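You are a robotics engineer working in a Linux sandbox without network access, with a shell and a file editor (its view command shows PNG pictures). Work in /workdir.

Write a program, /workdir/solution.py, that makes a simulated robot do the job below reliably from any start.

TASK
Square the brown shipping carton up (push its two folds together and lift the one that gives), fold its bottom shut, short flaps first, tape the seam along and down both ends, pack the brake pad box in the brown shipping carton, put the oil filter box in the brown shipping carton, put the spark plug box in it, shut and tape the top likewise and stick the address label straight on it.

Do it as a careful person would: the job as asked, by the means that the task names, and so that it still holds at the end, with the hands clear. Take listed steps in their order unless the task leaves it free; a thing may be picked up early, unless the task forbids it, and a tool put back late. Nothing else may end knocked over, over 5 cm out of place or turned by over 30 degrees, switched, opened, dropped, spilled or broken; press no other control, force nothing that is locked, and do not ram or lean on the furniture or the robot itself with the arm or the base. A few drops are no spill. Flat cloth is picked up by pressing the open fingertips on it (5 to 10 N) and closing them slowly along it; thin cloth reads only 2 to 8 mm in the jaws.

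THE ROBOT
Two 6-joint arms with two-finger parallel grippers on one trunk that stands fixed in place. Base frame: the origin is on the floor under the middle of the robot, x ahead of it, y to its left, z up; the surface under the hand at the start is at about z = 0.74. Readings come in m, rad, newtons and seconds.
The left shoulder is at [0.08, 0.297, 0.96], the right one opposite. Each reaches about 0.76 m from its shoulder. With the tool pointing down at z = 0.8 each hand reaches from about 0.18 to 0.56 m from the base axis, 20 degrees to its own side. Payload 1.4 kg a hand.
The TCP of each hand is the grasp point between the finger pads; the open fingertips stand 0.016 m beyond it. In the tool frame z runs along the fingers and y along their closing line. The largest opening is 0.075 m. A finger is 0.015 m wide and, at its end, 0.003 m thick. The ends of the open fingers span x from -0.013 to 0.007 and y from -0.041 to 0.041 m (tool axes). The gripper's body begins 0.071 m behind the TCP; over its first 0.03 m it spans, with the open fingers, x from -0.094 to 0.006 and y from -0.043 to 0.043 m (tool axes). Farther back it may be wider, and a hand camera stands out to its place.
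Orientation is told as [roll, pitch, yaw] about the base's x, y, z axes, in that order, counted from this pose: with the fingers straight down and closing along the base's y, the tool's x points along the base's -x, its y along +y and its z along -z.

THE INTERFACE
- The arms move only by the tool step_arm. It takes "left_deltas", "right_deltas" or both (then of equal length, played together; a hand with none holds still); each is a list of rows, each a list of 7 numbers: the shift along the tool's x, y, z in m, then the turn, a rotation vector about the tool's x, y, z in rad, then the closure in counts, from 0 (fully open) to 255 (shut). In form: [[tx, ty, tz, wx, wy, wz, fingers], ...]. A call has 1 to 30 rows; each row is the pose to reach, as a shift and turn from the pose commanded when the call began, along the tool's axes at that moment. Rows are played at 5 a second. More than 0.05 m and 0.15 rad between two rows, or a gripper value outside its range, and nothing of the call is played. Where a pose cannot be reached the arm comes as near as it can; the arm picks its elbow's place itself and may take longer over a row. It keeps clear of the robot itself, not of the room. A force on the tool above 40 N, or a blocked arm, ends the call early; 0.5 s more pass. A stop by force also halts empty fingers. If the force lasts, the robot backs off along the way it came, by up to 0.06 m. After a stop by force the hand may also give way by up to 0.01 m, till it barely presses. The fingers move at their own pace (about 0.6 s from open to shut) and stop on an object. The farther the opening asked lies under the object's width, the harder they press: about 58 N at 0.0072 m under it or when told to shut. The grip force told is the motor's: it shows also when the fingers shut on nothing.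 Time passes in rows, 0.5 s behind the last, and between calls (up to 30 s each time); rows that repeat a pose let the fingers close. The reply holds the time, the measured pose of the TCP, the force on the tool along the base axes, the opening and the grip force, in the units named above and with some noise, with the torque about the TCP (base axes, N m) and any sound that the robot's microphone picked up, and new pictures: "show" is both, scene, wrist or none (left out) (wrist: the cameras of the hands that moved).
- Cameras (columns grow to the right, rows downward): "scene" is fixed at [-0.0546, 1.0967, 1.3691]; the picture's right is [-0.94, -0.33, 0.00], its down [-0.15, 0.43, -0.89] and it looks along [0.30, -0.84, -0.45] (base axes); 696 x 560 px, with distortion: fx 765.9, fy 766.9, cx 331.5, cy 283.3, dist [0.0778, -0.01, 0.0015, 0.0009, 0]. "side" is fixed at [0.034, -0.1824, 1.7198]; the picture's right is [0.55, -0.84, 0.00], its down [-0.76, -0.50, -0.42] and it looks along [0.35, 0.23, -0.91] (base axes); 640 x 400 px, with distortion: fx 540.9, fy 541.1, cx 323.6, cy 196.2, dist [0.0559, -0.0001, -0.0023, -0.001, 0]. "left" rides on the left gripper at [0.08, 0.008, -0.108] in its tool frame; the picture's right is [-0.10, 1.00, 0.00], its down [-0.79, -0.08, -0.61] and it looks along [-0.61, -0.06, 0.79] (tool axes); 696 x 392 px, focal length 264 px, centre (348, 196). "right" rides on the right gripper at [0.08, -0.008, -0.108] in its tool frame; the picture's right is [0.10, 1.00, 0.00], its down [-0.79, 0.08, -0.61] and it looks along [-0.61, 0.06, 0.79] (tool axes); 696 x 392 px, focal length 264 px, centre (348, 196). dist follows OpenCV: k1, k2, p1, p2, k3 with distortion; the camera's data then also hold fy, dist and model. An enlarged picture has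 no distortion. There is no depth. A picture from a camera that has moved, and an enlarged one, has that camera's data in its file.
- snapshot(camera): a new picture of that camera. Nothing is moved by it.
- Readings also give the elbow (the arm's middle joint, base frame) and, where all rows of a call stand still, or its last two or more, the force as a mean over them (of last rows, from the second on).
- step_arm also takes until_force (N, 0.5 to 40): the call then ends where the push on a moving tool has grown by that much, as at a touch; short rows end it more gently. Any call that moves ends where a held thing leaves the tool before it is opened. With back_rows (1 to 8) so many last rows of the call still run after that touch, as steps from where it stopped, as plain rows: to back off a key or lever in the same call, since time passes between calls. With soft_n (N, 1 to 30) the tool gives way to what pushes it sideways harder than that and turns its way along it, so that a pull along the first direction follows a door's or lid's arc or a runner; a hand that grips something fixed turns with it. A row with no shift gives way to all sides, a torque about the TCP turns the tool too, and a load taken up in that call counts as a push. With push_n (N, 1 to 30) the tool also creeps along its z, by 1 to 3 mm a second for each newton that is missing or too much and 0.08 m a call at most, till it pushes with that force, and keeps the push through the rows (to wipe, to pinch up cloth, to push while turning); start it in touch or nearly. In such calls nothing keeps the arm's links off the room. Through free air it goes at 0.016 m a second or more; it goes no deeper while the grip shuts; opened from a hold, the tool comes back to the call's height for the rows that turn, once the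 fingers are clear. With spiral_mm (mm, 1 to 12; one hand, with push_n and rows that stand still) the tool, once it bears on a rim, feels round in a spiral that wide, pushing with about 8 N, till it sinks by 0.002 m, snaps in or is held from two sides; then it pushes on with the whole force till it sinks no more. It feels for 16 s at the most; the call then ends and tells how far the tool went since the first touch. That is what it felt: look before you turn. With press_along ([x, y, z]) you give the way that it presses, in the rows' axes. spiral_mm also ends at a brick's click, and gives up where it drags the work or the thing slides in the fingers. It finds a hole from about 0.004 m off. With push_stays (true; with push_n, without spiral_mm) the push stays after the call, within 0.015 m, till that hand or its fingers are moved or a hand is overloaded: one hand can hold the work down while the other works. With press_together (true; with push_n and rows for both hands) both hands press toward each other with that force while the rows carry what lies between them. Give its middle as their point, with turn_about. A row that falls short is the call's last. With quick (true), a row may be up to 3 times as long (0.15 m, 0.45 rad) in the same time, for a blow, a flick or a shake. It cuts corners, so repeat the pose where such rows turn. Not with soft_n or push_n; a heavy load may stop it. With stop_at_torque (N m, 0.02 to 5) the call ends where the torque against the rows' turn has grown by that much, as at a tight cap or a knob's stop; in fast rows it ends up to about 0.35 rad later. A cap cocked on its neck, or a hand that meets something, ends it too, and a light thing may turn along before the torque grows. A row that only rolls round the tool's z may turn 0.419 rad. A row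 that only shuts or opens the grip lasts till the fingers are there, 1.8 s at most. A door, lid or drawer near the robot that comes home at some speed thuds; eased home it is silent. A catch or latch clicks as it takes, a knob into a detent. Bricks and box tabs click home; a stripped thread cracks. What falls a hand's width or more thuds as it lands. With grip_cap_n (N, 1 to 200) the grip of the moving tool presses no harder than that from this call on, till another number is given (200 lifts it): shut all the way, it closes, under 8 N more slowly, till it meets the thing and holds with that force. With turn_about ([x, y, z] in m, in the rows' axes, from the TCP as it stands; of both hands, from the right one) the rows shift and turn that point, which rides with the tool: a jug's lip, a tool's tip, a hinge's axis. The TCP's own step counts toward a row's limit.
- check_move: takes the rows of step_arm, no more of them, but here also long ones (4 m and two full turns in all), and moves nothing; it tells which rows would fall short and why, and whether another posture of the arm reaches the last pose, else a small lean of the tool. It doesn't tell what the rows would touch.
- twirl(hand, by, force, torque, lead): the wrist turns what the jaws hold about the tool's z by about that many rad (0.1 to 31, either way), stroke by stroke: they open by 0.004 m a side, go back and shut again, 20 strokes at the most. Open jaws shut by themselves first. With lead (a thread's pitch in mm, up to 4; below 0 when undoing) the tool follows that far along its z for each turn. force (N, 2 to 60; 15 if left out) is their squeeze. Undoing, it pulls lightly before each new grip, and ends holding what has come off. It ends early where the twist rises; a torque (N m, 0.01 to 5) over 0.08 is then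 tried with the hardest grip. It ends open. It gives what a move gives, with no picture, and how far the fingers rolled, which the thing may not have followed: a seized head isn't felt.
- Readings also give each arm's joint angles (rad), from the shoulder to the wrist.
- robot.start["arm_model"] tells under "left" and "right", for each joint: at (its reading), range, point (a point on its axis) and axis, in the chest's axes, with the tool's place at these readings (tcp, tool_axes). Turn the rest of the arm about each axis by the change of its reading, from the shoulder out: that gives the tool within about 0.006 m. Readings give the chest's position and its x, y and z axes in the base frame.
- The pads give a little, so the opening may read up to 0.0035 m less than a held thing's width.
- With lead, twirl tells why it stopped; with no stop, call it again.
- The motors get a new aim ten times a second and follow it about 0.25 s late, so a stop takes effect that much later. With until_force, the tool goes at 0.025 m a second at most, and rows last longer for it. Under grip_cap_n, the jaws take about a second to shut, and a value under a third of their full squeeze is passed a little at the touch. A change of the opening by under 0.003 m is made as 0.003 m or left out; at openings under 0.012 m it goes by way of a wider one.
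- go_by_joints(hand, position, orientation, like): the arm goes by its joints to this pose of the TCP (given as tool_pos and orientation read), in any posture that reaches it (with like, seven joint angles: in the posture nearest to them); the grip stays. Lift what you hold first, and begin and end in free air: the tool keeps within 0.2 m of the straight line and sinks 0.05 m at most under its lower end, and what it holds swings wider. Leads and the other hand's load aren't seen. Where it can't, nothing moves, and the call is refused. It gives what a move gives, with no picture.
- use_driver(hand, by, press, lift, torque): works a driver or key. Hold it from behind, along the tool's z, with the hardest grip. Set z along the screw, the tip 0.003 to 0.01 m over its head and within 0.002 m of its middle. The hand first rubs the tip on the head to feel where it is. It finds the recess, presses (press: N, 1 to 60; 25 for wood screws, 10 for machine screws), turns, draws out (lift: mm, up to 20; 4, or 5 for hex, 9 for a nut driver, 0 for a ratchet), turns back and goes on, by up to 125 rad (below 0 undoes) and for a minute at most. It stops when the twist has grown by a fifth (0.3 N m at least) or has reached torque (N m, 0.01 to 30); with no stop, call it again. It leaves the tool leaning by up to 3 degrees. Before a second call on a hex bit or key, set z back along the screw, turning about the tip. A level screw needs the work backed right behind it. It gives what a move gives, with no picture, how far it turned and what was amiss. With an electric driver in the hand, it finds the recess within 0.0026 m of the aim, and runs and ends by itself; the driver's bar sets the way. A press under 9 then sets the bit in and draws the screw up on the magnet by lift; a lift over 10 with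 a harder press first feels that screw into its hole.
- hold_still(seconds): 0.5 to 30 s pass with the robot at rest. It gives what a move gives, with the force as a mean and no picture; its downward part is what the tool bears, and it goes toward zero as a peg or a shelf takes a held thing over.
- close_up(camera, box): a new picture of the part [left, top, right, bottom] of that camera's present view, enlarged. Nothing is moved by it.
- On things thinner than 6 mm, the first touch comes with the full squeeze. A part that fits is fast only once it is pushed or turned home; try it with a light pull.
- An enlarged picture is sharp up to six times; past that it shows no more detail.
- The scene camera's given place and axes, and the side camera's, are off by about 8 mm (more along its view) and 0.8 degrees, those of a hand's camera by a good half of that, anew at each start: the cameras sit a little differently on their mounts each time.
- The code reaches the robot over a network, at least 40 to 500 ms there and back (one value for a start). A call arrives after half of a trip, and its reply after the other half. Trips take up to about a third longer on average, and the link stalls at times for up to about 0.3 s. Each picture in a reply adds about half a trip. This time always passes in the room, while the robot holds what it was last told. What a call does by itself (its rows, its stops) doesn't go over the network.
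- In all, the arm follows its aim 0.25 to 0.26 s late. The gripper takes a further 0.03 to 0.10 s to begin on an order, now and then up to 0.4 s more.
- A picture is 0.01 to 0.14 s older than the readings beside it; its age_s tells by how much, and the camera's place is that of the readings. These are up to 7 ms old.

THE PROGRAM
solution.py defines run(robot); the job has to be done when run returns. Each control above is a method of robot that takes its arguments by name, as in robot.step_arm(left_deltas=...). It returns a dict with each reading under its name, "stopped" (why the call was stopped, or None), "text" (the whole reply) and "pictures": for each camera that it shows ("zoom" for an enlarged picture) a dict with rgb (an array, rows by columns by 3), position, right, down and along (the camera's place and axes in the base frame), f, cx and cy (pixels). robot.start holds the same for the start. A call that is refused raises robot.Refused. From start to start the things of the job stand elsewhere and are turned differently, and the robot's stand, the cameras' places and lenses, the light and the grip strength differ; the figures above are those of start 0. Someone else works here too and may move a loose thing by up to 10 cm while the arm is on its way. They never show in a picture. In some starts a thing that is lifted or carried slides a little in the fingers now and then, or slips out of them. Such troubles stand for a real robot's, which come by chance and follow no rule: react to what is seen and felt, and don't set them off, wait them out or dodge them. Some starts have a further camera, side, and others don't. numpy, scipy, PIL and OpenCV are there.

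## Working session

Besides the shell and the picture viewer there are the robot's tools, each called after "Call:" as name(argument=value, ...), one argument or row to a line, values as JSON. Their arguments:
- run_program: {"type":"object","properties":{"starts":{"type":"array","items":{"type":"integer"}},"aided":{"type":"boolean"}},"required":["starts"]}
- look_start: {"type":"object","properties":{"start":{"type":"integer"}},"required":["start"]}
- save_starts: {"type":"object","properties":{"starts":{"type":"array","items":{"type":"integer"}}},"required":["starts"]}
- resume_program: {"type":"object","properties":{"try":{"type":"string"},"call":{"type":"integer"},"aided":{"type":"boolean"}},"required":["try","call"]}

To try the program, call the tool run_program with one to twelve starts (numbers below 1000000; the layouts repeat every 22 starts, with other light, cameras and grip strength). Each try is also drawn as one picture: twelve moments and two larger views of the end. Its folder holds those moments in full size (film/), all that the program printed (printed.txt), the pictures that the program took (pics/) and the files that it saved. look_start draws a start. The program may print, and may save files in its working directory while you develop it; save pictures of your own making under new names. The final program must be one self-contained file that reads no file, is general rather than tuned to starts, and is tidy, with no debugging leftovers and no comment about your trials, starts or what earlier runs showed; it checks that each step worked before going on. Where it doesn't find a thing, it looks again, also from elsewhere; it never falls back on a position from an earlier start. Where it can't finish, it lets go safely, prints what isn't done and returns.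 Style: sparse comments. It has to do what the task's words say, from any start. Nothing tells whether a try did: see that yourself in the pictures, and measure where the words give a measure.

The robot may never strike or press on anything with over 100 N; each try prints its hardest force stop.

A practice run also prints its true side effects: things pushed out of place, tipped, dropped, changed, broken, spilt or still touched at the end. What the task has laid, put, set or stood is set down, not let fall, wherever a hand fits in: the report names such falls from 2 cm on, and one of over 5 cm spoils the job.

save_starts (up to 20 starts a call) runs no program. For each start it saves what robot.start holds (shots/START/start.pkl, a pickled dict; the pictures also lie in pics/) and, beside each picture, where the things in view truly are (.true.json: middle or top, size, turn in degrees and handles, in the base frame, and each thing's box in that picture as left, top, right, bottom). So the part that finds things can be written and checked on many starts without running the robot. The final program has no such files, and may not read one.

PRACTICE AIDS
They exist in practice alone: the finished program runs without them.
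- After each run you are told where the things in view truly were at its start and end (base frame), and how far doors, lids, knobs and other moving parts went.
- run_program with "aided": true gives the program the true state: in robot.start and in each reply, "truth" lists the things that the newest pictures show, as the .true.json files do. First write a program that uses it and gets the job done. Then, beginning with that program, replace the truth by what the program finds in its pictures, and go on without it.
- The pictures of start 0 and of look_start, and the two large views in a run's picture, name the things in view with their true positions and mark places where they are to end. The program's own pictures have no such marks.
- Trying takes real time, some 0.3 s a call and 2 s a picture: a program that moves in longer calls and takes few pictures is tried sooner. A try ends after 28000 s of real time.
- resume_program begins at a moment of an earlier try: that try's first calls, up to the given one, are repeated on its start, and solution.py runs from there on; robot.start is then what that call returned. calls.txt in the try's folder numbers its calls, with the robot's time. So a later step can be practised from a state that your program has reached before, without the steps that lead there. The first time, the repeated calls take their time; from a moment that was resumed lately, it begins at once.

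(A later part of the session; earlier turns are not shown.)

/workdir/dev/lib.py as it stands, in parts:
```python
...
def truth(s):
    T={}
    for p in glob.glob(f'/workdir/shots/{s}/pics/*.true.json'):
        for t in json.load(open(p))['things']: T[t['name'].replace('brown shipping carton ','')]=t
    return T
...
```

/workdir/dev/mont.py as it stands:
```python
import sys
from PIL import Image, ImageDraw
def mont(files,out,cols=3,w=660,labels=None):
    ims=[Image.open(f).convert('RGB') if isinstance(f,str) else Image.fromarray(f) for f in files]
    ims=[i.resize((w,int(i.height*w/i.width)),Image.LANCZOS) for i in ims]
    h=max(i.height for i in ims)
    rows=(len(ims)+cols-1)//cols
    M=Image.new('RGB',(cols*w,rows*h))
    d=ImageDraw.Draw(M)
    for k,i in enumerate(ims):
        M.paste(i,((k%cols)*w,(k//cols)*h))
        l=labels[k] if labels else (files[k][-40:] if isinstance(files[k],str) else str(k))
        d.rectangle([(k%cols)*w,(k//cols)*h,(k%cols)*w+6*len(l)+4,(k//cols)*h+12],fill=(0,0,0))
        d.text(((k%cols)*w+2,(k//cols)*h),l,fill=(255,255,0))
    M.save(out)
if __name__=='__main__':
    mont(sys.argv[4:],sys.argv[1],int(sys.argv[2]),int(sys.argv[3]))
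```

```bash
cd /workdir; cat src/c_motion.py src/d_things.py
```

```text
# ---------------------------------------------------------------- moving the soft arms

GAIN = vec(80, 80, 80, 10, 10, 10)
BAND = np.radians([0.2, 1.15, 0.9, 0.7, 0.6, 0.55])
LEVER = vec(0.4, 0.4, 0.35, 0.25, 0.18, 0.1)
OPEN, SHUT = 0.075, 0.0


class Failed(Exception):
    pass


class Arm:
    """One arm's readings and aim; commands lead the aim by the joints' friction and by their give under load."""

    def __init__(self, side):
        self.side = side
        self.lead, self.trim = np.zeros(6), np.zeros(6)
        self.push, self.push_at = np.zeros(3), TIP
        self.weight, self.weight_at = 0.0, TIP
        self.carried = np.zeros((0, 4))
        self.opening = OPEN

    def read(self, reply):
        side = self.side
        R = Rotation.from_euler("xyz", reply[side + "_orientation"]).as_matrix() @ DOWN_POSE
        self.pose = pose(reply[side + "_tool_pos"], R)
        self.q = np.delete(reply[side + "_joint angles"], 2)
        self.force = vec(*reply[side + "_wrist_force"])
        self.width = reply[side + "_grip_width"]

    def rest_at(self, T):
        self.command, self.aim, self.aim_q = T, T, solve(self.side, T)[0]
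        self.lead, self.trim, self.push = np.zeros(6), np.zeros(6), np.zeros(3)

    def command_for(self, T, push):
        q = solve(self.side, T)[0]
        self.lead = np.clip(self.lead + (q - self.aim_q) / 0.004, -1, 1)
        self.aim, self.aim_q = T, q
        R, lift = T[:3, :3], self.weight * UP
        wrench = np.r_[push + lift, np.cross(R @ self.push_at, push) + np.cross(R @ self.weight_at, lift)]
        q = q + self.lead * BAND + self.trim + jacobian(self.side, q).T @ wrench / GAIN
        return tool(self.side, np.clip(q, np.maximum(LOW, (-9, -9, 0.35, -9, -9, -9)) + 0.02, HIGH - 0.02))

    def miss(self, along=None):
        if along is not None:
            return abs((self.tip - apply(self.aim, TIP)) @ along)
        distance, angle = gap(self.aim, self.pose)
        return max(distance, angle / 8)

    def correct(self, tolerance):
        error, offset = self.aim_q - self.q, self.lead * BAND + self.trim
        way = np.sign(error)
        driven = (offset + error) * way > 0.3 * BAND
        wanted = np.where(driven, offset + error + 0.05 * way * BAND, 0.7 * way * BAND)
        offset = np.where(np.abs(error) * LEVER > tolerance, wanted, offset)
        self.lead = np.clip(offset / BAND, -1, 1)
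        self.trim = np.clip(offset - self.lead * BAND, -0.06, 0.06)

    def balls(self, width=None):
        return np.vstack([hand_balls(max(self.width, self.opening) if width is None else width), self.carried])

    @property
    def tip(self):
        return apply(self.pose, TIP)


class Body:
    def __init__(self, robot):
        self.robot = robot
        self.arm = {side: Arm(side) for side in SIDES}
        self.left, self.right = self.arm["left"], self.arm["right"]
        self.boxes, self.stopped = dict(FIXED), None
        for arm in self.arm.values():
            arm.read(robot.start)
            arm.rest_at(arm.pose)

    def call(self, name, **args):
        reply = getattr(self.robot, name)(**args)
        if "left_tool_pos" in reply:
            for arm in self.arm.values():
                arm.read(reply)
        return reply

    def home(self, side):
        """Makes the arm's commanded pose known by sending it, by its joints, to where it is."""
        arm = self.arm[side]
        T = arm.pose
        angles = Rotation.from_matrix(T[:3, :3] @ DOWN_POSE).as_euler("xyz")
        self.call("go_by_joints", hand=side, position=T[:3, 3].tolist(), orientation=angles.tolist(),
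                  like=np.insert(arm.q, 2, 0).tolist())
        arm.rest_at(T)

    def room(self, side, ignore=(), width=None, other=None, alone=False):
        """A function that gives the arm's distance to each obstacle for rows of joint angles."""
        boxes = [box for name, box in self.boxes.items() if not name.startswith(tuple(ignore))]
        mate = self.arm[OTHER[side]]
        others, other_radii = arm_balls(mate.side, mate.aim_q if other is None else other, mate.balls(), whole=True)
        carried = self.arm[side].balls(width)

        def distances(Q):
            points, radii = arm_balls(side, Q, carried)
            out = [(box_distance(points, box) - radii).min(1) for box in boxes]
            return np.stack(out if alone else out + [ball_distance(points, radii, others, other_radii)], 1)
        return distances

    def merit(self, side, poses, ignore=(), width=None, alone=True):
        """How well poses suit the arm: 1 with ample room and reach, below 0 where they are impossible."""
        solved = [solve(side, T) for T in poses]
        slack = min(s for _, s in solved) / 0.35
        if slack < 0:
            return slack - 1
        return min(1.0, slack, self.room(side, ignore, width, alone=alone)(np.array([q for q, _ in solved])).min() / 0.025)

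    def best(self, side, options, poses_of, **room):
        """The earliest of the options whose poses suit the arm about best."""
        merits = [self.merit(side, poses_of(option), **room) - 0.002 * k for k, option in enumerate(options)]
        k = int(np.argmax(merits))
        return options[k], merits[k]

    def play(self, rows, hold, pushes=None, **args):
        """Plays aims row by row; returns False if the robot stopped early."""
        commands = {}
        for side, aims in rows.items():
            arm = self.arm[side]
            start, arm.push = arm.push, (pushes or {}).get(side, arm.push)
            commands[side] = [arm.command] + [arm.command_for(T, start + (arm.push - start) * (k + 1) / len(aims))
                                              for k, T in enumerate(aims)]
        fine = {side: [] for side in rows}
        for k in range(len(next(iter(rows.values())))):
            gaps = np.array([gap(c[k], c[k + 1]) for c in commands.values()])
            n = max(1, math.ceil((gaps / (0.049, 0.147)).max()))
            for side, c in commands.items():
                fine[side] += [blend(c[k], c[k + 1], (i + 1) / n) for i in range(n)]
        fine = {side: c + c[-1:] * hold for side, c in fine.items()}
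        for first in range(0, len(next(iter(fine.values()))), 30):
            for side, c in fine.items():
                arm = self.arm[side]
                steps = [inv(arm.command) @ T for T in c[first:first + 30]]
                closure = round(255 * (1 - arm.opening / OPEN))
                args[side + "_deltas"] = [[*D[:3, 3].tolist(), *rotvec(D[:3, :3]).tolist(), closure] for D in steps]
                arm.command = c[first:first + 30][-1]
            self.stopped = self.call("step_arm", **args)["stopped"]
            if self.stopped:
                for side in rows:
                    self.arm[side].rest_at(self.arm[side].pose)
                return False
        return True

    def move(self, left=None, right=None, speed=0.12, spin=0.6, hold=0, grip=None, push=None, rows=1, **args):
        """Straight moves through poses, for one hand or for both in step."""
        paths = {side: p if isinstance(p, list) else [p] for side, p in zip(SIDES, (left, right)) if p is not None}
        for side in [*(grip or {}), *(push or {})]:
            paths.setdefault(side, [self.arm[side].aim])
            self.arm[side].opening = (grip or {}).get(side, self.arm[side].opening)
        aims = {side: [self.arm[side].aim] for side in paths}
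        for k in range(max(len(p) for p in paths.values())):
            legs = {side: (aims[side][-1], p[min(k, len(p) - 1)]) for side, p in paths.items()}
            n = max(rows, math.ceil(5 * (np.array([gap(*leg) for leg in legs.values()]) / (speed, spin)).max() - 1e-6))
            for side, leg in legs.items():
                aims[side] += [blend(*leg, (i + 1) / n) for i in range(n)]
        return self.play({side: a[1:] for side, a in aims.items()}, hold, push, **args)

    def touch(self, side, way, force=7):
        """Moves by at most the way until the hand meets something; tells whether it did."""
        return not self.move(**{side: shifted(self.arm[side].aim, way)}, speed=0.025, hold=1, until_force=force)

    def grip(self, side, opening, force=200):
        self.move(grip={side: opening}, hold=4, grip_cap_n=force)
        return self.arm[side].width

    def settle(self, *sides, tolerance=0.003, along=None, tries=3):
        """Works off what the joints' friction has left between the aim and the hand."""
        for _ in range(tries):
            off = [self.arm[side] for side in sides if self.arm[side].miss(along) > tolerance]
            if not off:
                return
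            for arm in off:
                arm.correct(tolerance / 3)
            self.move(**{arm.side: arm.aim for arm in off}, hold=1)

    def go(self, left=None, right=None, grip=None, ignore=(), pace=1.0, settle=True):
        """Takes one hand or both through free air to their poses."""
        goals = {side: solve(side, T)[0] for side, T in zip(SIDES, (left, right)) if T is not None}
        for side, opening in (grip or {}).items():
            self.arm[side].opening = opening
        for _ in range(3):
            if all(self.follow(part, pace) for part in self.plan(goals, ignore)):
                if settle:
                    self.settle(*goals)
                return
        raise Failed("an arm is blocked")

    def plan(self, goals, ignore):
        for order in itertools.permutations(goals):
            paths, other = {}, None
            for side in order:
                paths[side] = free_path(side, self.arm[side].aim_q, goals[side], self.room(side, ignore, other=other))
                other = goals[side]
            if all(paths.values()):
                if len(paths) == 2:
                    balls = [arm_balls(s, self.sample(paths[s], 30), self.arm[s].balls(), whole=True) for s in SIDES]
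                    apart = ball_distance(*balls[0], *balls[1])
                    if apart.min() > min(0.04, apart[0], apart[-1]) - 0.003:
                        return [paths]
                return [{side: paths[side]} for side in order]
        raise Failed("no free path for the arms")

    @staticmethod
    def sample(path, count):
        time = np.cumsum([0] + [duration(a, b) + 1e-6 for a, b in zip(path, path[1:])])
        at = np.linspace(0, time[-1], count + 1)
        return np.stack([np.interp(at, time, column) for column in np.array(path).T], 1)

    def follow(self, paths, pace):
        steps = [sum(np.array(gap(A, B)) for A, B in itertools.pairwise(links(side, self.sample(path, 10))[-1]))
                 for side, path in paths.items()]
        count = math.ceil((np.array(steps) / (0.044, 0.13)).max() / pace + 0.01)
        for side in paths:
            self.arm[side].trim = np.zeros(6)
        return self.play({side: list(links(side, self.sample(path, count))[-1][1:]) for side, path in paths.items()},
                         1, {side: np.zeros(3) for side in paths})


# ---------------------------------------------------------------- the things

BOARD = 0.0037
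LENGTH, WIDTH, FLAP = 0.21, 0.15, 0.0765
HINGE = {"front": 0.0506, "back": 0.0506, "left": 0.0467, "right": 0.0467}
END = {"top": 1.0, "bottom": -1.0}
GOODS = {"brake pad box": vec(0.1, 0.052, 0.028), "oil filter box": vec(0.05, 0.05, 0.042),
         "spark plug box": vec(0.088, 0.025, 0.025)}
FEEDER = vec(0.118, 0.12, 0.075)
LABEL = vec(0.114, 0.076, 0.0)

# The gun's frame: origin under the handle's middle, x toward the roller, z up while it lies on its plate.
ROLLER, ROLLER_RADIUS = vec(0.229, -0.037, 0.029), 0.012
ROLL, ROLL_RADIUS = vec(0.125, 0.024, 0.029), 0.054
GUN_WEIGHT = 4.0
GUN_BALLS = np.array([(x, 0, 0.029, 0.018) for x in np.linspace(-0.05, 0.05, 5)]
                     + [(*(ROLL + 0.038 * heading(a))[:2], z, 0.017) for a in np.arange(8) * math.pi / 4 for z in (0.016, 0.042)]
                     + [(x, y, z, 0.013) for x, y in ((0.229, -0.037), (0.208, -0.02), (0.185, -0.02)) for z in (0.013, 0.029, 0.045)]
                     + [(0.058, y, 0.006, 0.012) for y in (0.0, 0.02, 0.04)])


class Carton:
    """Frame: origin in the middle of the walls, x toward the top, y toward the left wall, z toward the back wall."""

    def __init__(self, T, angle, flaps=None):
        self.T, self.angle = T, angle
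        self.flaps = dict(flaps or {(wall, end): 0.0 for wall in HINGE for end in END})

    def corners(self):
        across, rise = vec(0, LENGTH / 2, 0), WIDTH / 2 * vec(0, -math.cos(self.angle), math.sin(self.angle))
        return [across - rise, -across - rise, rise - across, rise + across]

    def panels(self):
        """Boxes of the walls and flaps; their x runs toward the top or the flap's edge, their z points outward."""
        out, corners = {}, self.corners()
        for k, wall in enumerate(("front", "right", "back", "left")):
            a, b = corners[k], corners[(k + 1) % 4]
            normal = np.cross(vec(1, 0, 0), unit(b - a))
            middle, half = (a + b + BOARD * normal) / 2, np.linalg.norm(b - a) / 2
            out[wall] = (self.T @ pose(middle, axes(normal, x=vec(1, 0, 0))), vec(HINGE[wall], half, BOARD / 2))
            for end, sign in END.items():
                fold, straight = self.flaps[wall, end], vec(sign, 0, 0)
                along = straight * math.cos(fold) - normal * math.sin(fold)
                R = axes(normal * math.cos(fold) + straight * math.sin(fold), x=along)
                T = pose(middle + HINGE[wall] * straight + FLAP / 2 * along, R)
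                out[f"{wall} {end}"] = (self.T @ T, vec(FLAP / 2, half - 0.003, BOARD / 2))
        return out


def gun_boxes(G):
    return {"gun handle": (G @ pose((0, 0, 0.025)), vec(0.065, 0.012, 0.023)),
            "gun roll": (G @ pose(ROLL), vec(0.052, 0.052, 0.03)),
            "gun roller": (G @ pose((0.21, -0.02, 0.029)), vec(0.032, 0.03, 0.03))}


def feeder_boxes(F):
    return {"feeder": (F @ pose((0, 0, FEEDER[2] / 2)), FEEDER / 2),
            "feeder label": (F @ pose((-0.03, 0, FEEDER[2])), vec(0.057, 0.04, 0.002))}


def leaflet_boxes(F):
    return {"leaflet": (F @ pose(R=ry(rad(27))) @ pose((0.03, 0, 0.15)), vec(0.03, 0.21, 0.15))}
```

```bash
cd /workdir; cat src/g_job.py; cat dev/hooks.py dev/b.sh dev/x3.py dev/x4.py dev/lib.py
```

```text
# ---------------------------------------------------------------- the job

class Job:
    def __init__(self, robot):
        self.body = Body(robot)
        self.carton = None

    def note_carton(self):
        self.body.boxes.update({"carton " + name: box for name, box in self.carton.panels().items()})

    def floor_frame(self):
        """The frame on the table under the middle of the lying carton's front wall."""
        carton = self.carton
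        middle = apply(carton.T, sum(carton.corners()[:2]) / 2)
        return pose((*middle[:2], TABLE), rz(azimuth(carton.T[:3, 1]) - math.pi / 2))

    @staticmethod
    def on_fold(B, angle):
        """The right hand with its fingertips on the fold between the right and back walls, at this wall angle."""
        R = rx(rad(np.interp(deg(angle), (0, 90, 150), (28, 35, 15)))) @ down(0, rad(15))
        return B @ tip_at(vec(0, -LENGTH / 2 - WIDTH * math.cos(angle), BOARD + WIDTH * math.sin(angle)), R, TIP + (0, 0.003, 0))

    def bend(self, B, start, end, along, backstop=False, speed=0.07):
        """Carries the fold along its arc, bearing on the right wall toward its hinge."""
        wall = B[:3, :3] @ vec(0, -math.cos(end), math.sin(end))
        across = B[:3, :3] @ vec(0, math.sin(end), math.cos(end))
        push = {"right": -along * wall + (3.5 * min(1.0, end) if end > start else 0) * across}
        if backstop:
            push["left"] = -0.8 * (push["right"] @ B[:3, 1]) * B[:3, 1] - 3 * UP
        angles = np.linspace(start, end, 2 + int(abs(end - start) / 0.15))[1:]
        return self.body.move(right=[self.on_fold(B, a) for a in angles], push=push, speed=speed)

    def open_carton(self):
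        body, B = self.body, self.floor_frame()
        y = B[:3, 1]
        stop = B @ tip_at(vec(0, LENGTH / 2 + 0.014, 0), rx(rad(-28)) @ down(0, rad(15)))
        beside = shifted(self.on_fold(B, rad(2)), -0.016 * y)
        body.go(shifted(stop, 0.035 * UP), shifted(beside, 0.03 * UP), grip=dict.fromkeys(SIDES, SHUT))
        body.move(shifted(stop, 0.018 * UP), shifted(beside, 0.01 * UP), speed=0.05)
        for side in SIDES:
            body.touch(side, -0.03 * UP)
        lift = body.right.tip[2] + 0.0058 - apply(beside, TIP)[2]
        B = shifted(B, (apply(inv(B), body.left.tip)[1] - 0.003 - LENGTH / 2) * y + lift * UP)
        hook = self.on_fold(B, rad(2))
        body.move(right=[shifted(beside, lift * UP), shifted(hook, -0.002 * y)], push={"left": -3 * UP}, speed=0.03)
        body.move(right=shifted(hook, -0.007 * y), speed=0.03, hold=1)
        self.check('before settle')
        body.settle("right", tolerance=0.0012, along=UP, tries=5)
        self.check('settled')
        self.bend(B, rad(2), rad(2), 10, True)
        self.check('squeeze')
        angle = rad(2)
        for end, along, speed in ((8, 26, 0.02), (25, 15, 0.04), (60, 12, 0.07), (90, 9, 0.07)):
            self.bend(B, angle, rad(end), along, True, speed)
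            angle = rad(end)
            self.check(f'arc {end}')
        body.move(left=[shifted(stop, 0.02 * y + 0.02 * UP), shifted(stop, 0.17 * y + 0.16 * UP)], push={"left": np.zeros(3)}, speed=0.2)
        return B

    def overbend(self, B, to):
        body = self.body
        self.bend(B, rad(90), rad(115), 8)
        self.check('115')
        self.bend(B, rad(115), to, 4)
        body.move(right=body.right.aim, hold=2)
        self.check('bent')
        self.bend(B, to, rad(90), 2, speed=0.1)
        self.check('back')
        body.move(right=shifted(body.right.aim, 0.04 * UP - 0.02 * B[:3, 1]), push={"right": np.zeros(3)})
        self.check('free')

    def level_frame(self):
        """The frame in the carton's middle with y toward its left wall and z up."""
        T = self.carton.T
        return pose(T[:3, 3], rz(azimuth(T[:3, 1]) - math.pi / 2))

    def turn(self, spot, height):
        """Pinches the carton's end walls, turns its near side up and sets it down with its middle at this height."""
        body, L = self.body, self.level_frame()
        goal, top = shifted(spot, height * UP), TABLE + 0.17
        frames = [L, pose((*L[:2, 3], top - 0.02), L[:3, :3] @ ry(rad(8)))]
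        frames += [pose((*blend(L, goal, t)[:2, 3], top), blend(L, goal, t)[:3, :3] @ ry(rad(90 * t))) for t in (0.25, 0.5, 0.75, 1)]
        frames.append(goal @ pose(R=ry(rad(90))))

        def hand(side, lean, pitch, off=0.0):
            R = ry(-rad(pitch)) @ rx(-SIGN[side] * rad(lean)) @ DOWN_POSE
            return tip_at(vec(0, SIGN[side] * (LENGTH / 2 + BOARD + 0.003 + off), 0), R)
        options = [(lean, pitch) for lean in (38, 45, 52) for pitch in (55, 45, 65, 35, 75)]
        chosen = {side: body.best(side, options, lambda o: [F @ hand(side, *o, 0.01) for F in frames], ignore=("carton",), width=0)
                  for side in SIDES}
        print(chosen)
        hands = lambda Fs, off=0.0: {side: [F @ hand(side, *chosen[side][0], off) for F in Fs] for side in SIDES}
        body.go(**{side: T[0] for side, T in hands([L], 0.025).items()}, grip=dict.fromkeys(SIDES, SHUT))
        body.move(**hands([L], -0.002), speed=0.04)
        self.check('near')
        squeeze = lambda F: {side: -SIGN[side] * 6 * F[:3, 1] for side in SIDES}
        body.move(**hands([L]), push=squeeze(L), rows=3)
        self.check('pinched')
        body.move(**hands(frames[1:-1]), push=squeeze(goal), speed=0.1)
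        self.check('turned')
        body.move(**hands(frames[-1:]), speed=0.05, hold=1)
        self.check('down')
        body.move(**hands(frames[-1:], 0.002), push=dict.fromkeys(SIDES, np.zeros(3)), rows=3)
        body.move(**hands(frames[-1:], 0.03), speed=0.08)
        self.check('released')
        self.carton.T = frames[-1] @ inv(L) @ self.carton.T
        self.note_carton()

    def on_short_flap(self, L, side, angle, pitch, radius=0.055):
        s = SIGN[side]
        roll = np.interp(deg(angle), (0, 100, 140), (20, 20, 3))
        inward, outward = vec(0, -s * math.sin(angle), math.cos(angle)), vec(0, s * math.cos(angle), math.sin(angle))
        point = vec(-0.026, s * (LENGTH + BOARD) / 2, HINGE[side]) + radius * inward + (BOARD / 2 + 0.002) * outward
        return L @ tip_at(point, rx(-s * rad(roll)) @ down(0, pitch * np.interp(deg(angle), (0, 90, 130), (1, 1, 0))))

    def fold_short(self, to):
        body, L = self.body, self.level_frame()
        pitch = rad(15)
        arc = lambda a, b: {side: [self.on_short_flap(L, side, t, pitch) for t in np.linspace(a, b, 2 + int(abs(b - a) / 0.25))] for side in SIDES}
        body.go(**{side: self.on_short_flap(L, side, rad(-20), pitch) for side in SIDES}, grip=dict.fromkeys(SIDES, SHUT))
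        for angle in to:
            body.move(**arc(rad(-10) if angle == to[0] else rad(20), angle), speed=0.07, hold=2)
            self.check(f'folded {deg(angle):.0f}')
            body.move(**arc(angle, rad(20)), speed=0.12, hold=1)
            self.check('back')

    def slide_flat(self, target):
        """Drags the flat carton under both hands' fingertips until its floor frame is the target."""
        body, B = self.body, self.floor_frame()
        spots = {"left": vec(0, 0.06, 0.011), "right": vec(0, -0.17, 0.011)}
        tips, pulls = {}, {}
        for side, spot in spots.items():
            ends = apply(B, spot), apply(target, spot)
            options = [down(yaw, pitch) for pitch in (0.2, 0.5, 0) for yaw in (0, 0.4, -0.4)]
            R, _ = body.best(side, options, lambda R: [tip_at(p + 0.03 * UP, R) for p in ends], ignore=("carton",), width=0)
            tips[side], pulls[side] = tip_at(ends[0], R), ends[1] - ends[0]
        body.go(*(shifted(tips[side], 0.025 * UP) for side in SIDES), grip=dict.fromkeys(SIDES, SHUT))
        for side in SIDES:
            body.touch(side, -0.04 * UP)
        rest = {side: body.arm[side].aim for side in SIDES}
        body.move(push={side: -3 * UP + 2.5 * unit(pulls[side]) for side in SIDES})
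        body.move(*(shifted(rest[side], pulls[side]) for side in SIDES), speed=0.08, hold=1)
        self.check('dragged')
        body.move(*(shifted(body.arm[side].aim, 0.05 * UP) for side in SIDES), push=dict.fromkeys(SIDES, np.zeros(3)))

    def grasps(self, name):
        """Tool poses in a box's own frame that take it across its width."""
        size = GOODS[name]
        turns = range(4) if size[0] == size[1] else (0, 2)
        return [pose((0, 0, 0.012 - size[2] / 2), down(k * math.pi / 2, rad(pitch))) @ pose(-TIP)
                for pitch in (0, 15, -15, 30, 45) for k in turns]

    def shift_box(self, name, places):
        """Moves a box to the first of the places that a hand can serve well."""
        body = self.body
        T, half = body.boxes.pop(name)
        lifted = lambda P: [P, shifted(P, 0.06 * UP)]
        options = [(body.merit(side, lifted(T @ H), ("table",)), side, H) for side in SIDES for H in self.grasps(name)]
        options = sorted((o for o in options if o[0] > 0.1), key=lambda o: -round(o[0], 1))[:6]
        plans = [(min(merit, body.merit(side, lifted(P @ H), ("table",)), 0.6) - 0.01 * k, side, H, P)
                 for merit, side, H in options for k, place in enumerate(places)
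                 for P in (pose((*place, T[2, 3]), rz(a) @ T[:3, :3]) for a in (0, 0.6, -0.6, 1.2, -1.2))]
        merit, side, H, P = max(plans, key=lambda plan: plan[0])
        print(name, merit, side, P[:3, 3])
        body.boxes[name] = T, half
        body.go(**{side: shifted(T @ H, 0.06 * UP)}, grip={side: OPEN})
        del body.boxes[name]
        body.move(**{side: T @ H}, speed=0.08, hold=1)
        print('width', body.grip(side, SHUT, 12))
        body.move(**{side: shifted(T @ H, 0.08 * UP)})
        body.arm[side].carried = np.array([(*apply(inv(H), (x, 0, 0)), half[1] * 1.2) for x in (half[1] - half[0], half[0] - half[1])])
        body.go(**{side: shifted(P @ H, 0.05 * UP)})
        body.move(**{side: shifted(P @ H, 0.012 * UP)}, speed=0.08)
        body.touch(side, -0.025 * UP)
        body.grip(side, OPEN)
        body.arm[side].carried = np.zeros((0, 4))
        body.move(**{side: shifted(P @ H, 0.08 * UP)})
        body.boxes[name] = P, half

    def make_room(self):
        body, B = self.body, self.floor_frame()
        x = max(0.38, min(B[0, 3] + 0.02, 0.5))
        feeder = body.boxes.get("feeder")
        y = 0.02 if feeder is None or feeder[0][0, 3] > x + 0.2 else max(0.02, feeder[0][1, 3] + 0.06 + 0.255 + 0.1)
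        target = pose((x, y, TABLE))
        zones = [(blend(B, target, t) @ pose((0, -0.075, 0)), vec(0.137, 0.19, 1)) for t in (0.3, 0.6, 1)]
        zones.append((target @ pose((0, 0.1, 0)), vec(0.137, 0.09, 1)))
        for name in GOODS:
            T, half = body.boxes[name]
            outline = apply(T, half * np.array(list(itertools.product((-1, 0, 1), (-1, 1), (0,)))))
            if min(box_distance(outline, zone).min() for zone in zones) < 0:
                grid = np.array([(px, py, TABLE) for px in np.arange(x - 0.04, 0.66, 0.03) for py in np.arange(0.1, y + 0.33, 0.03)])
                clear = np.min([box_distance(grid, zone) for zone in zones]
                               + [box_distance(grid, body.boxes[other]) - 0.03 for other in GOODS if other != name], 0)
                grid = grid[clear > np.linalg.norm(half[:2]) + 0.005]
                self.shift_box(name, grid[np.argsort(np.linalg.norm(grid[:, :2] - (0.42, 0.3), axis=1))][:8, :2])
        if (np.array(gap(B, target)) > (0.015, 0.08)).any():
            self.slide_flat(target)
        print('target', target[:3, 3])


import base64, pickle, re, time
np.set_printoptions(precision=4, suppress=True, linewidth=200)
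LOG = []
TRUTH = {}
SEEN = {}
COUNT = [0]
_call = Body.call
def note_truth(r):
    if r.get('truth') is not None:
        SEEN.clear(); SEEN.update({t['name'].replace('brown shipping carton ', ''): t for t in r['truth']}); TRUTH.update(SEEN)
def call(self, name, **kw):
    t = time.time()
    r = _call(self, name, **kw)
    COUNT[0] += 1; note_truth(r)
    LOG.append(dict(n=COUNT[0], name=name, kw=kw, r={k: v for k, v in r.items() if k != 'pictures'}, real=time.time() - t,
                    pics={k: {a: b for a, b in p.items() if a != 'rgb'} for k, p in (r.get('pictures') or {}).items()}, aim={s: a.aim.copy() for s, a in self.arm.items()}))
    if r.get('stopped') and 'as much as was asked' not in r['stopped']: print('  STOP', COUNT[0], r['stopped'][:90])
    for x in r['text'].split('\n'):
        if not re.match(r'(clock|taken|hardest|stops so|left_|right_|chest|stopped|\w+ joints allow|[\d.]+ times|$)', x): print('  msg', COUNT[0], x[:170])
    return r
Body.call = call
def mark(job, tag):
    robot, job.body.robot = job.body.robot, None
    pickle.dump(dict(n=COUNT[0], job=plain(job), truth=TRUTH), open(f'state_{tag}.pkl', 'wb')); job.body.robot = robot
    print('MARK', tag, COUNT[0], 't', next((l['r']['clock'] for l in LOG[::-1] if 'clock' in l['r']), 0))
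def plain(o):
    if type(o).__module__ == Body.__module__ and not isinstance(o, type): return {'@': type(o).__name__, 'v': {k: plain(v) for k, v in vars(o).items() if k not in ('left', 'right') and not (k == 'body' and type(o).__name__ != 'Job')}}
    if isinstance(o, dict): return {k: plain(v) for k, v in o.items()}
    if isinstance(o, list): return [plain(v) for v in o]
    return o
def unplain(d):
    if isinstance(d, dict) and '@' in d:
        o = object.__new__(globals()[d['@']]); vars(o).update({k: unplain(v) for k, v in d['v'].items()}); return o
    if isinstance(d, dict): return {k: unplain(v) for k, v in d.items()}
    if isinstance(d, list): return [unplain(v) for v in d]
    return d
def begin(robot):
    job = Job(robot)
    if 'STATE' in globals():
        import zlib
        d = pickle.loads(zlib.decompress(base64.b64decode(STATE))); COUNT[0] = d['n']; TRUTH.update(d['truth'])
        old = unplain(d['job'])
        for s in SIDES: vars(job.body.arm[s]).update(vars(old.body.arm[s]))
        job.body.boxes = old.body.boxes
        for k, v in vars(old).items():
            if k == 'eyes': vars(job.eyes).update(vars(v))
            elif k != 'body': setattr(job, k, v)
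    note_truth(robot.start)
    return job
def save(): pickle.dump(LOG, open('log.pkl', 'wb'))
def true_carton(T=None, guess=None):
    T = SEEN if T is None else T
    angle = next((rad(T[k]['now']) if k != 'back wall' else math.pi - rad(T[k]['now']) for k in ('left wall', 'right wall', 'back wall') if k in T), guess.angle if guess else rad(2))
    c = Carton(np.eye(4), angle, guess.flaps if guess else None)
    for w, e in c.flaps:
        if f'{w} {e} flap' in T: c.flaps[w, e] = rad(T[f'{w} {e} flap']['now'])
    A, B = [], []
    for k, (P, _) in c.panels().items():
        n = 'brown shipping carton' if k == 'front' else k + (' flap' if ' ' in k else ' wall')
        if n in T and (k != 'front' or T[n]['size'][2] < 0.01): A.append(P[:3, 3]); B.append(T[n]['centre'])
    if len(A) < 3: return guess
    A, B = np.array(A), np.array(B)
    R = Rotation.align_vectors(B - B.mean(0), A - A.mean(0))[0].as_matrix()
    c.T = pose(B.mean(0) - R @ A.mean(0), R); c.res = np.abs(apply(c.T, A) - B).max()
    return c
def brief(job, tag=''):
    c = true_carton(guess=job.carton); b = job.body
    fl = ' '.join(f'{w[0]}{e[0]}={deg(a):.0f}' for (w, e), a in c.flaps.items() if abs(a) > 0.04)
    k = int(np.argmax(np.abs(c.T[2, :3])))
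    print(f"#{COUNT[0]} {tag}: th={deg(c.angle):.0f} {fl} c={c.T[:3,3].round(3)} yaw={deg(azimuth(c.T[:3,1]))-90:.0f} turn={deg(math.atan2(-c.T[2,0],c.T[2,2])):.0f} tilt={deg(math.asin(c.T[2,1])):.0f} FL={b.left.force.round().astype(int)} FR={b.right.force.round().astype(int)}")
def err(arm): return f"e={np.round(1000*(arm.pose[:3,3]-arm.aim[:3,3]),1)} dq={np.round(np.degrees(arm.q-arm.aim_q),1)} F={arm.force} w={arm.width}"
def zoom(job, cam, pt, size):
    b = job.body
    p = b.robot.start['pictures'].get(cam) if cam in ('scene', 'side') else None
    if p is None: p = b.call('snapshot', camera=cam)['pictures'][cam]
    d = pt - p['position']; z = d @ p['along']; u = p['cx'] + p['f'] * (d @ p['right']) / z; v = p['cy'] + p['f'] * (d @ p['down']) / z
    w = size * p['f'] / z; h = w * p['rgb'].shape[0] / p['rgb'].shape[1]
    try: b.call('close_up', camera=cam, box=[int(max(0, u - w)), int(max(0, v - h)), int(min(p['rgb'].shape[1], u + w)), int(min(p['rgb'].shape[0], v + h))])
    except b.robot.Refused as e: print(e)
def check(job, tag):
    brief(job, tag + ' ' + ' '.join(f"{s[0]}e={np.round(1000*(a.pose[:3,3]-a.aim[:3,3])).astype(int)}" for s, a in job.body.arm.items()))
Job.check = check
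def true_pose(t, z=None): return pose((*t['centre'][:2], TABLE if z is None else z), rz(rad(t['yaw'])))
def sense(job, *cams):
    for c in cams: job.body.call('snapshot', camera=c)
    job.carton = true_carton(guess=job.carton); job.note_carton()
    B = job.body.boxes
    for n, size in GOODS.items():
        if n in TRUTH: B[n] = (true_pose(TRUTH[n], TRUTH[n]['centre'][2]), size / 2)
    if 'label feeder' in TRUTH: B.update(feeder_boxes(true_pose(TRUTH['label feeder']) @ pose(R=rz(math.pi / 2))))
    elif 'address label' in TRUTH: B.update(feeder_boxes(true_pose(TRUTH['address label']) @ pose(R=rz(math.pi / 2)) @ pose((0.026, 0, 0))))
#!/bin/sh
# usage: dev/b.sh experiment.py [state.pkl]
cd /workdir
cat src/[a-y]_*.py dev/hooks.py > solution.py
if [ -n "$2" ]; then python3 -c "import sys,zlib,base64;print('STATE=%r'%base64.b64encode(zlib.compress(open('$2','rb').read())).decode())" >> solution.py; fi
cat $1 >> solution.py
python3 -c "import solution"
def run(robot):
    job = begin(robot); body = job.body
    try:
        for s in SIDES: body.home(s)
        sense(job, 'scene', 'right')
        job.make_room()
        sense(job, 'scene'); job.check('placed'); mark(job, 'placed')
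        B = job.open_carton()
        job.overbend(B, rad(146))
        sense(job, 'scene'); mark(job, 'bent')
        if abs(job.carton.angle - rad(90)) > rad(15): return
        job.turn(pose((max(0.38, job.carton.T[0, 3]), 0.02, TABLE)), 0.127)
        sense(job, 'scene'); mark(job, 'turned')
        job.fold_short([rad(90), rad(120), rad(140)])
        sense(job, 'scene'); mark(job, 'short')
    finally: save()
def run(robot):
    job = begin(robot); body = job.body
    try:
        sense(job, 'scene'); L = job.level_frame(); pitch = rad(15)
        arc = lambda a, b, r=0.055: {side: [job.on_short_flap(L, side, t, pitch, r) for t in np.linspace(rad(a), rad(b), 2 + int(abs(b - a) / 15))] for side in SIDES}
        for angle, wait, r in ((140, 15, 0.055), (160, 0, 0.05), (175, 0, 0.045)):
            body.move(**arc(30, angle, r), speed=0.07, hold=2)
            job.check(f'folded {angle}')
            if wait: body.call('hold_still', seconds=wait); job.check('held')
            body.move(**arc(angle, 30, r), speed=0.12, hold=1)
            job.check('back')
            body.call('hold_still', seconds=3); job.check('later')
        mark(job, 'short2')
    finally: save()
import sys,glob,pickle,json,os
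_src=''.join(open(f).read() for f in sorted(glob.glob('/workdir/src/[a-y]_*.py')))
open('/tmp/_lib_src.py','w').write(_src)
exec(compile(_src,'/tmp/_lib_src.py','exec'))
np.set_printoptions(precision=4,suppress=True,linewidth=200)
def start(s): return pickle.load(open(f'/workdir/shots/{s}/start.pkl','rb'))
def truth(s):
    T={}
    for p in glob.glob(f'/workdir/shots/{s}/pics/*.true.json'):
        for t in json.load(open(p))['things']: T[t['name'].replace('brown shipping carton ','')]=t
    return T
class R0:
    start=start(0)
```

View /workdir/start0/pics/000_scene.png

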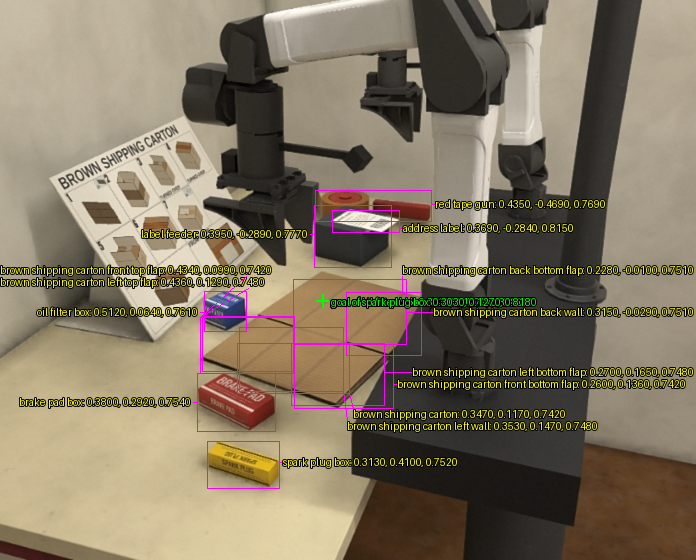

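```bash
cd /workdir; ls runs/ runs/020_start13 runs/020_start13/film runs/020_start13/pics; cat dev/f3.py dev/f4.py; cat runs/020_start13/printed.txt | tail -20
```

```text
runs/:
003_start1
004_start0
005_start21
006_start21
007_start21
008_start21
009_start5
010_start0
011_start0
012_start0
013_start0
014_start21
015_start2
016_start13
016_start2
016_start7
017_start13
017_start2
017_start21
017_start7
018_start13
018_start2
018_start21
019_start13
019_start21
020_start13

runs/020_start13:
calls.txt
film
film.png
log.pkl
pics
printed.txt
solution.py
state_short2.pkl

runs/020_start13/film:
00_0s.png
01_14s.png
02_25s.png
03_37s.png
04_49s.png
05_61s.png
06_80s.png
07_96s.png
08_110s.png
09_114s.png
10_144s.png
11_162s.png

runs/020_start13/pics:
080_scene.json
080_scene.png
081_scene.json
081_scene.png
from dv import *
ROLLER=vec(0.229,-0.037,0.029)
def gunpose(roller,s,phi):
    gx=-UP*math.cos(phi)-s*math.sin(phi); gz=np.cross(UP,s); R=np.column_stack([gx,np.cross(gz,gx),gz])
    return pose(roller-R@ROLLER,R)
A=[(-0.13,-0.05,5),(-0.117,0.012,10),(0,0.012,15),(0.105,0.012,15),(0.18,0.0,15),(0.13,-0.075,10)]
B=[(-0.13,-0.05,5),(-0.117,0.012,10),(0,0.012,30),(0.105,0.012,45),(0.12,-0.07,45),(0.12,-0.07,30)]
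for name,path in (('air',A),('roll',B)):
 for rev in (0,1):
  for x in (0.34,0.42,0.49):
    out=[]
    for p in (0,15,30,45,60):
      if rev and p>45: continue
      H=pose((0.025,0,0.026),down(0,rad(p))) if not rev else pose((0.0,0,0.026),down(math.pi,-rad(p)))
      for y in (-0.08,0,0.08):
        for a in range(0,360,10):
          s=vec(math.cos(rad(a)),math.sin(rad(a)),0);m=9
          for top in (0.92,0.845):
            for u,h,phi in path:
              m=min(m,solve('right',gunpose(vec(x,y,top+h)+u*s,s,rad(phi))@H)[1])
              if m<0: break
            if m<0: break
          if m>0.05: out.append((round(float(m),2),p,y,a))
    print(name,'rev',rev,'x',x,len(out),sorted(out)[::-1][:9])
from lib import *
for hx,hy,gy in ((0.34,-0.49,1),(0.354,-0.55,1),(0.44,-0.47,-2),(0.45,-0.62,8),(0.47,-0.55,-12),(0.33,-0.58,-10),(0.50,-0.45,15),(0.42,-0.64,0)):
    G=pose((hx,hy,TABLE),rz(rad(gy)));out=[]
    for p in (0,15,30,40):
        H=pose((0,0,0.026),down(math.pi,-rad(p)))
        ok=[a for a in range(-60,91,5) if min(solve('right',shifted(turned(G,apply(G,ROLL),rad(a)*UP)@H,z*UP))[1] for z in (0,0.06))>0.08]
        out.append((p,[a for a in ok if a-5 not in ok or a+5 not in ok]))
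    print(hx,hy,gy,out)
#64 folded 140 le=[ 2 -7  8] re=[3 8 4]: th=87 lb=133 rb=130 c=[0.396 0.024 0.866] yaw=-3 turn=90 tilt=-0 FL=[-6  3  2] FR=[-5 -4  1]
#65 held le=[ 1 -7  7] re=[3 8 4]: th=87 lb=133 rb=130 c=[0.396 0.024 0.866] yaw=-3 turn=90 tilt=0 FL=[-4  2  2] FR=[-6 -4  1]
#66 back le=[-1 -1 -1] re=[-3  1 -3]: th=87 lb=80 rb=78 c=[0.394 0.026 0.866] yaw=-4 turn=90 tilt=0 FL=[ 0  0 -3] FR=[-1  0 -3]
#67 later le=[-1 -1 -1] re=[-3  1 -3]: th=87 lb=80 rb=78 c=[0.394 0.026 0.866] yaw=-4 turn=90 tilt=0 FL=[ 0  0 -2] FR=[-1  1 -3]
#68 folded 160 le=[  0 -11   5] re=[ 1 13  1]: th=87 lb=147 rb=147 c=[0.396 0.026 0.866] yaw=-4 turn=90 tilt=-0 FL=[ 5 -5  3] FR=[6 5 3]
#69 back le=[-1 -1 -1] re=[-1  3 -1]: th=87 lb=92 rb=94 c=[0.391 0.029 0.866] yaw=-2 turn=90 tilt=-0 FL=[ 0  0 -3] FR=[ 0  2 -2]
#70 later le=[-1 -1 -1] re=[-2  2 -1]: th=87 lb=92 rb=94 c=[0.391 0.029 0.866] yaw=-2 turn=90 tilt=-0 FL=[-1 -1 -3] FR=[ 0  1 -1]
#71 folded 175 le=[  0 -12   2] re=[ 2 15  3]: th=87 lb=157 rb=158 c=[0.394 0.03  0.866] yaw=-3 turn=90 tilt=-0 FL=[ 5 -6  2] FR=[5 6 3]
#72 back le=[-1  0 -1] re=[-1  1 -1]: th=87 lb=98 rb=99 c=[0.389 0.031 0.866] yaw=-1 turn=90 tilt=0 FL=[ 0 -1 -3] FR=[-1  1 -2]
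#73 later le=[-1  0 -1] re=[-2  1 -1]: th=87 lb=98 rb=99 c=[0.389 0.031 0.866] yaw=-1 turn=90 tilt=0 FL=[ 0 -1 -3] FR=[ 0  1 -2]
MARK short2 73 t 161.5
```

View /workdir/runs/020_start13/film.png

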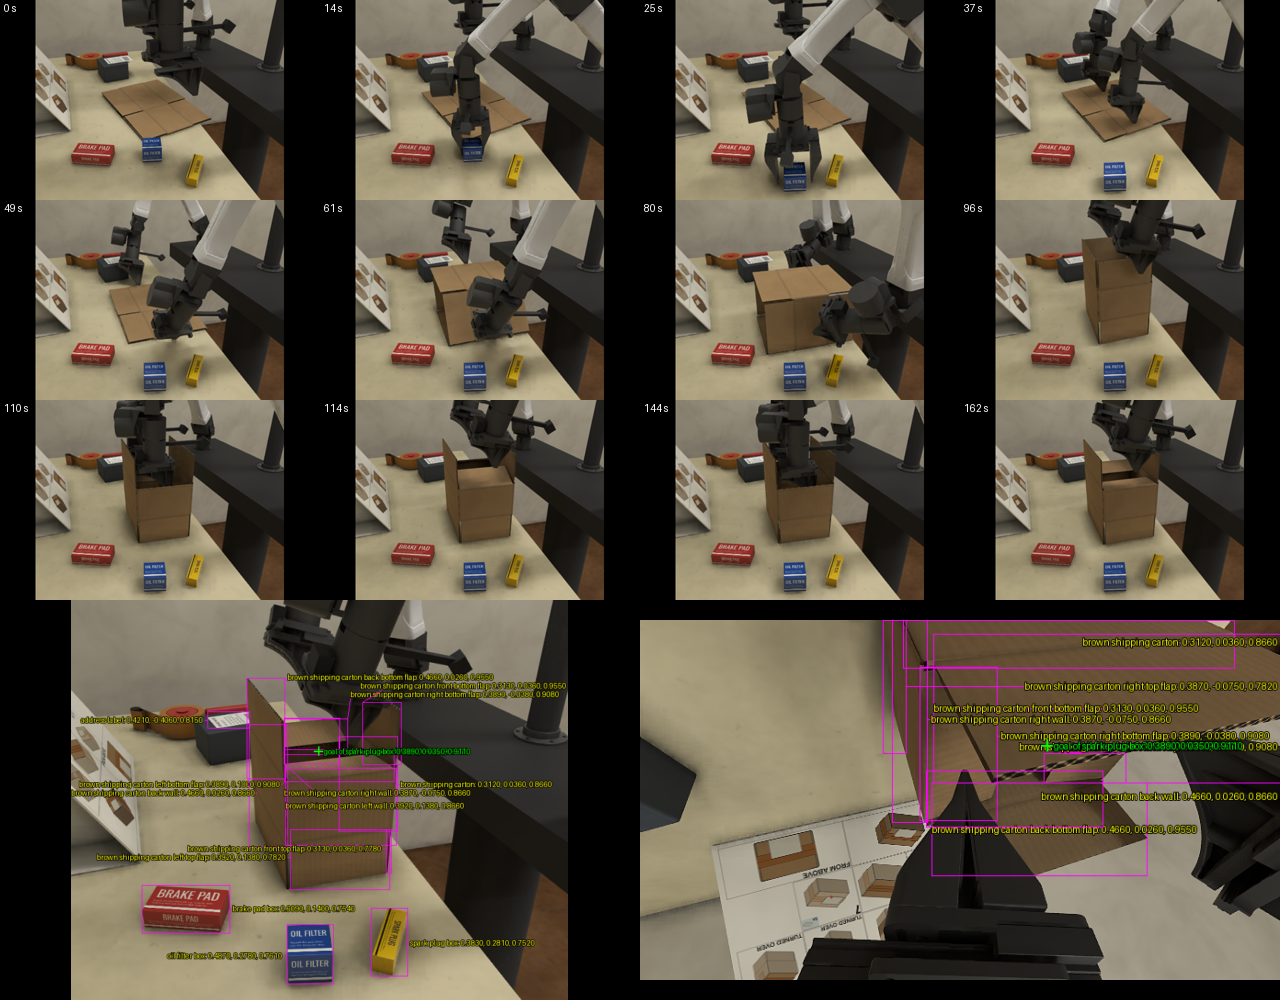

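```bash
cd /workdir; ls runs/013_start0/pics runs/011_start0/pics runs/010_start0/pics | head -80; cat dev/e7.py; python3 -c "
import sys; sys.path.insert(0,'dev')
from lib import *
T=truth(13)
for k,v in T.items():
    if 'flap' not in k and 'wall' not in k: print(k,v)
"; ls /workdir /tmp/*.png | head -60
```

```text
runs/010_start0/pics:
000_left.json
000_left.png
000_right.json
000_right.png
000_scene.json
000_scene.png
000_side.json
000_side.png
010_right.json
010_right.png
011_right.json
011_right.png
013_right.json
013_right.png
014_scene.json
014_scene.png
015_side.json
015_side.png
026_scene.json
026_scene.png
027_side.json
027_side.png
028_right.json
028_right.png
029_zoom.json
029_zoom.png

runs/011_start0/pics:
000_left.json
000_left.png
000_right.json
000_right.png
000_scene.json
000_scene.png
000_side.json
000_side.png
024_left.json
024_left.png
025_zoom.json
025_zoom.png
028_left.json
028_left.png
029_zoom.json
029_zoom.png
031_left.json
031_left.png
032_zoom.json
032_zoom.png
034_left.json
034_left.png
035_zoom.json
035_zoom.png
038_left.json
038_left.png
039_zoom.json
039_zoom.png
041_left.json
041_left.png
042_zoom.json
042_zoom.png
045_left.json
045_left.png
046_zoom.json
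046_zoom.png
047_scene.json
047_scene.png
048_side.json
048_side.png
050_left.json
050_left.png
051_zoom.json
051_zoom.png
054_left.json
054_left.png
055_zoom.json
055_zoom.png
057_left.json
057_left.png
058_zoom.json
import re
ROLLER=vec(0.229,-0.037,0.029)
def gunpose(roller,s,phi):
    gx=-UP*math.cos(phi)-s*math.sin(phi); gz=np.cross(UP,s); R=np.column_stack([gx,np.cross(gz,gx),gz])
    return pose(roller-R@ROLLER,R)
def run(robot):
  b=Bot(robot)
  try:
    g=b.truth['red tape gun'];G=pose((*g['handles'][0][:2],TABLE),rz(rad(g['yaw'])))
    H=pose((0.025,0,0.026),down(0,rad(40)))
    RL=down(rad(-90),rad(25))
    b.jump('left',tip((0.36,0.14,0.85),RL))
    b.move(left=tip((0.36,0.14,0.77),RL),grip={'left':255});b.settle('left')
    b.move(left=tip((0.36,0.14,0.74),RL),speed=0.03);print(b.err('left'))
    T=G@H
    b.jump('right',shifted(T,vec(-0.02,0,0.1)))
    b.move(right=shifted(T,vec(-0.01,0,0.04)));b.settle('right')
    b.move(right=T,speed=0.04);b.settle('right')
    b.move(grip={'right':255},hold=5);print('shut',b.err('right'),b.last['right_gripper_force'])
    b.right.trim[:]=0
    b.right.load=(vec(0,0,4.0),apply(inv(H),[0.12,0.015,0.029]))
    b.move(right=shifted(T,vec(0,0,0.15)),speed=0.08,hold=3);print('lift',b.err('right'))
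    s=-vec(math.cos(rad(15)),math.sin(rad(15)),0)
    P=vec(0.42,-0.03,0.765)
    A=gunpose(P+vec(0,0,0.06),s,rad(35))@H
    q1=solve('right',A)[0]
    mid=shifted(b.right.aim,vec(0,0.1,0.1));q0=solve('right',mid)[0]
    b.move(right=[links('right',q0+(q1-q0)*k/4)[-1] for k in range(5)],hold=3,speed=0.12,spin=0.5);print('turn',b.err('right'))
    b.settle('right');print('settled',b.err('right'),np.degrees(b.right.trim))
    b.move(right=gunpose(P+vec(0,0,0.02),s,rad(35))@H,speed=0.05);b.settle('right')
    def look(tag):
        print(tag,b.err('right'),'roller',apply(b.right.pose@inv(H),ROLLER))
        b.zoom('left',apply(b.right.pose@inv(H),ROLLER)+vec(0.02,0,0),0.09)
    look('above');b.mark('above',H=H,s=s,P=P)
    for dz in (0.0,-0.01,-0.02):
        b.move(right=gunpose(P+vec(0,0,dz),s,rad(35))@H,speed=0.02,hold=3);look(f'down {dz}')
    for d in (0.03,0.06,0.1):
        b.move(right=gunpose(P+s*d+vec(0,0,-0.02),s,rad(35))@H,speed=0.03,hold=3);look(f'roll {d}')
    b.mark('rolled',H=H,s=s,P=P)
    b.state('rolled',also=['red tape gun']);print(b.seen.keys())
    b.move(right=gunpose(P+s*0.12+vec(0,0,0.02),s,rad(35))@H,speed=0.03,hold=3);look('lift')
    for phi in (15,0,-15,-30,-45):
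        b.move(right=gunpose(P+s*0.13+vec(0,0,0.015),s,rad(phi))@H,speed=0.08,hold=3);look(f'phi {phi}')
    b.state('end',also=['red tape gun'])
  finally: b.save()
brown shipping carton {'name': 'brown shipping carton', 'centre': [0.36, -0.004, 0.742], 'size': [0.21, 0.101, 0.004], 'yaw': -79.0, 'tilt': 0, 'foot_top_z': [0.74, 0.743], 'box': [202, 6, 261, 110]}
brake pad box {'name': 'brake pad box', 'centre': [0.609, 0.14, 0.754], 'size': [0.1, 0.052, 0.028], 'yaw': 154.0, 'tilt': 0, 'foot_top_z': [0.74, 0.768], 'box': [299, 210, 347, 271]}
inside {'name': 'brown shipping carton inside', 'top': [0.316, -0.013, 0.818], 'size': [0.198, 0.138], 'yaw': -79.0}
oil filter box {'name': 'oil filter box', 'centre': [0.461, 0.182, 0.761], 'size': [0.05, 0.05, 0.042], 'yaw': 164.0, 'tilt': 0, 'foot_top_z': [0.74, 0.782], 'box': [310, 133, 355, 187]}
spark plug box {'name': 'spark plug box', 'centre': [0.383, 0.281, 0.752], 'size': [0.088, 0.025, 0.025], 'yaw': 52.0, 'tilt': 0, 'foot_top_z': [0.74, 0.765], 'box': [368, 46, 449, 113]}
address label {'name': 'address label', 'centre': [0.421, -0.406, 0.815], 'size': [0.076, 0.114, 0.0], 'yaw': -84.0, 'tilt': 0, 'foot_top_z': [0.814, 0.816]}
/tmp/m.png

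/workdir:
dev
pics
runs
shots
solution.py
src
start0
tmp
```

```bash
cd /workdir; ls tmp pics | head -80; python3 dev/mont.py tmp/m.png 2 640 runs/010_start0/pics/010_right.png runs/010_start0/pics/011_right.png runs/010_start0/pics/029_zoom.png runs/011_start0/pics/025_zoom.png runs/011_start0/pics/039_zoom.png runs/011_start0/pics/058_zoom.png
```

```text
pics:

tmp:
a.png
b.png
```

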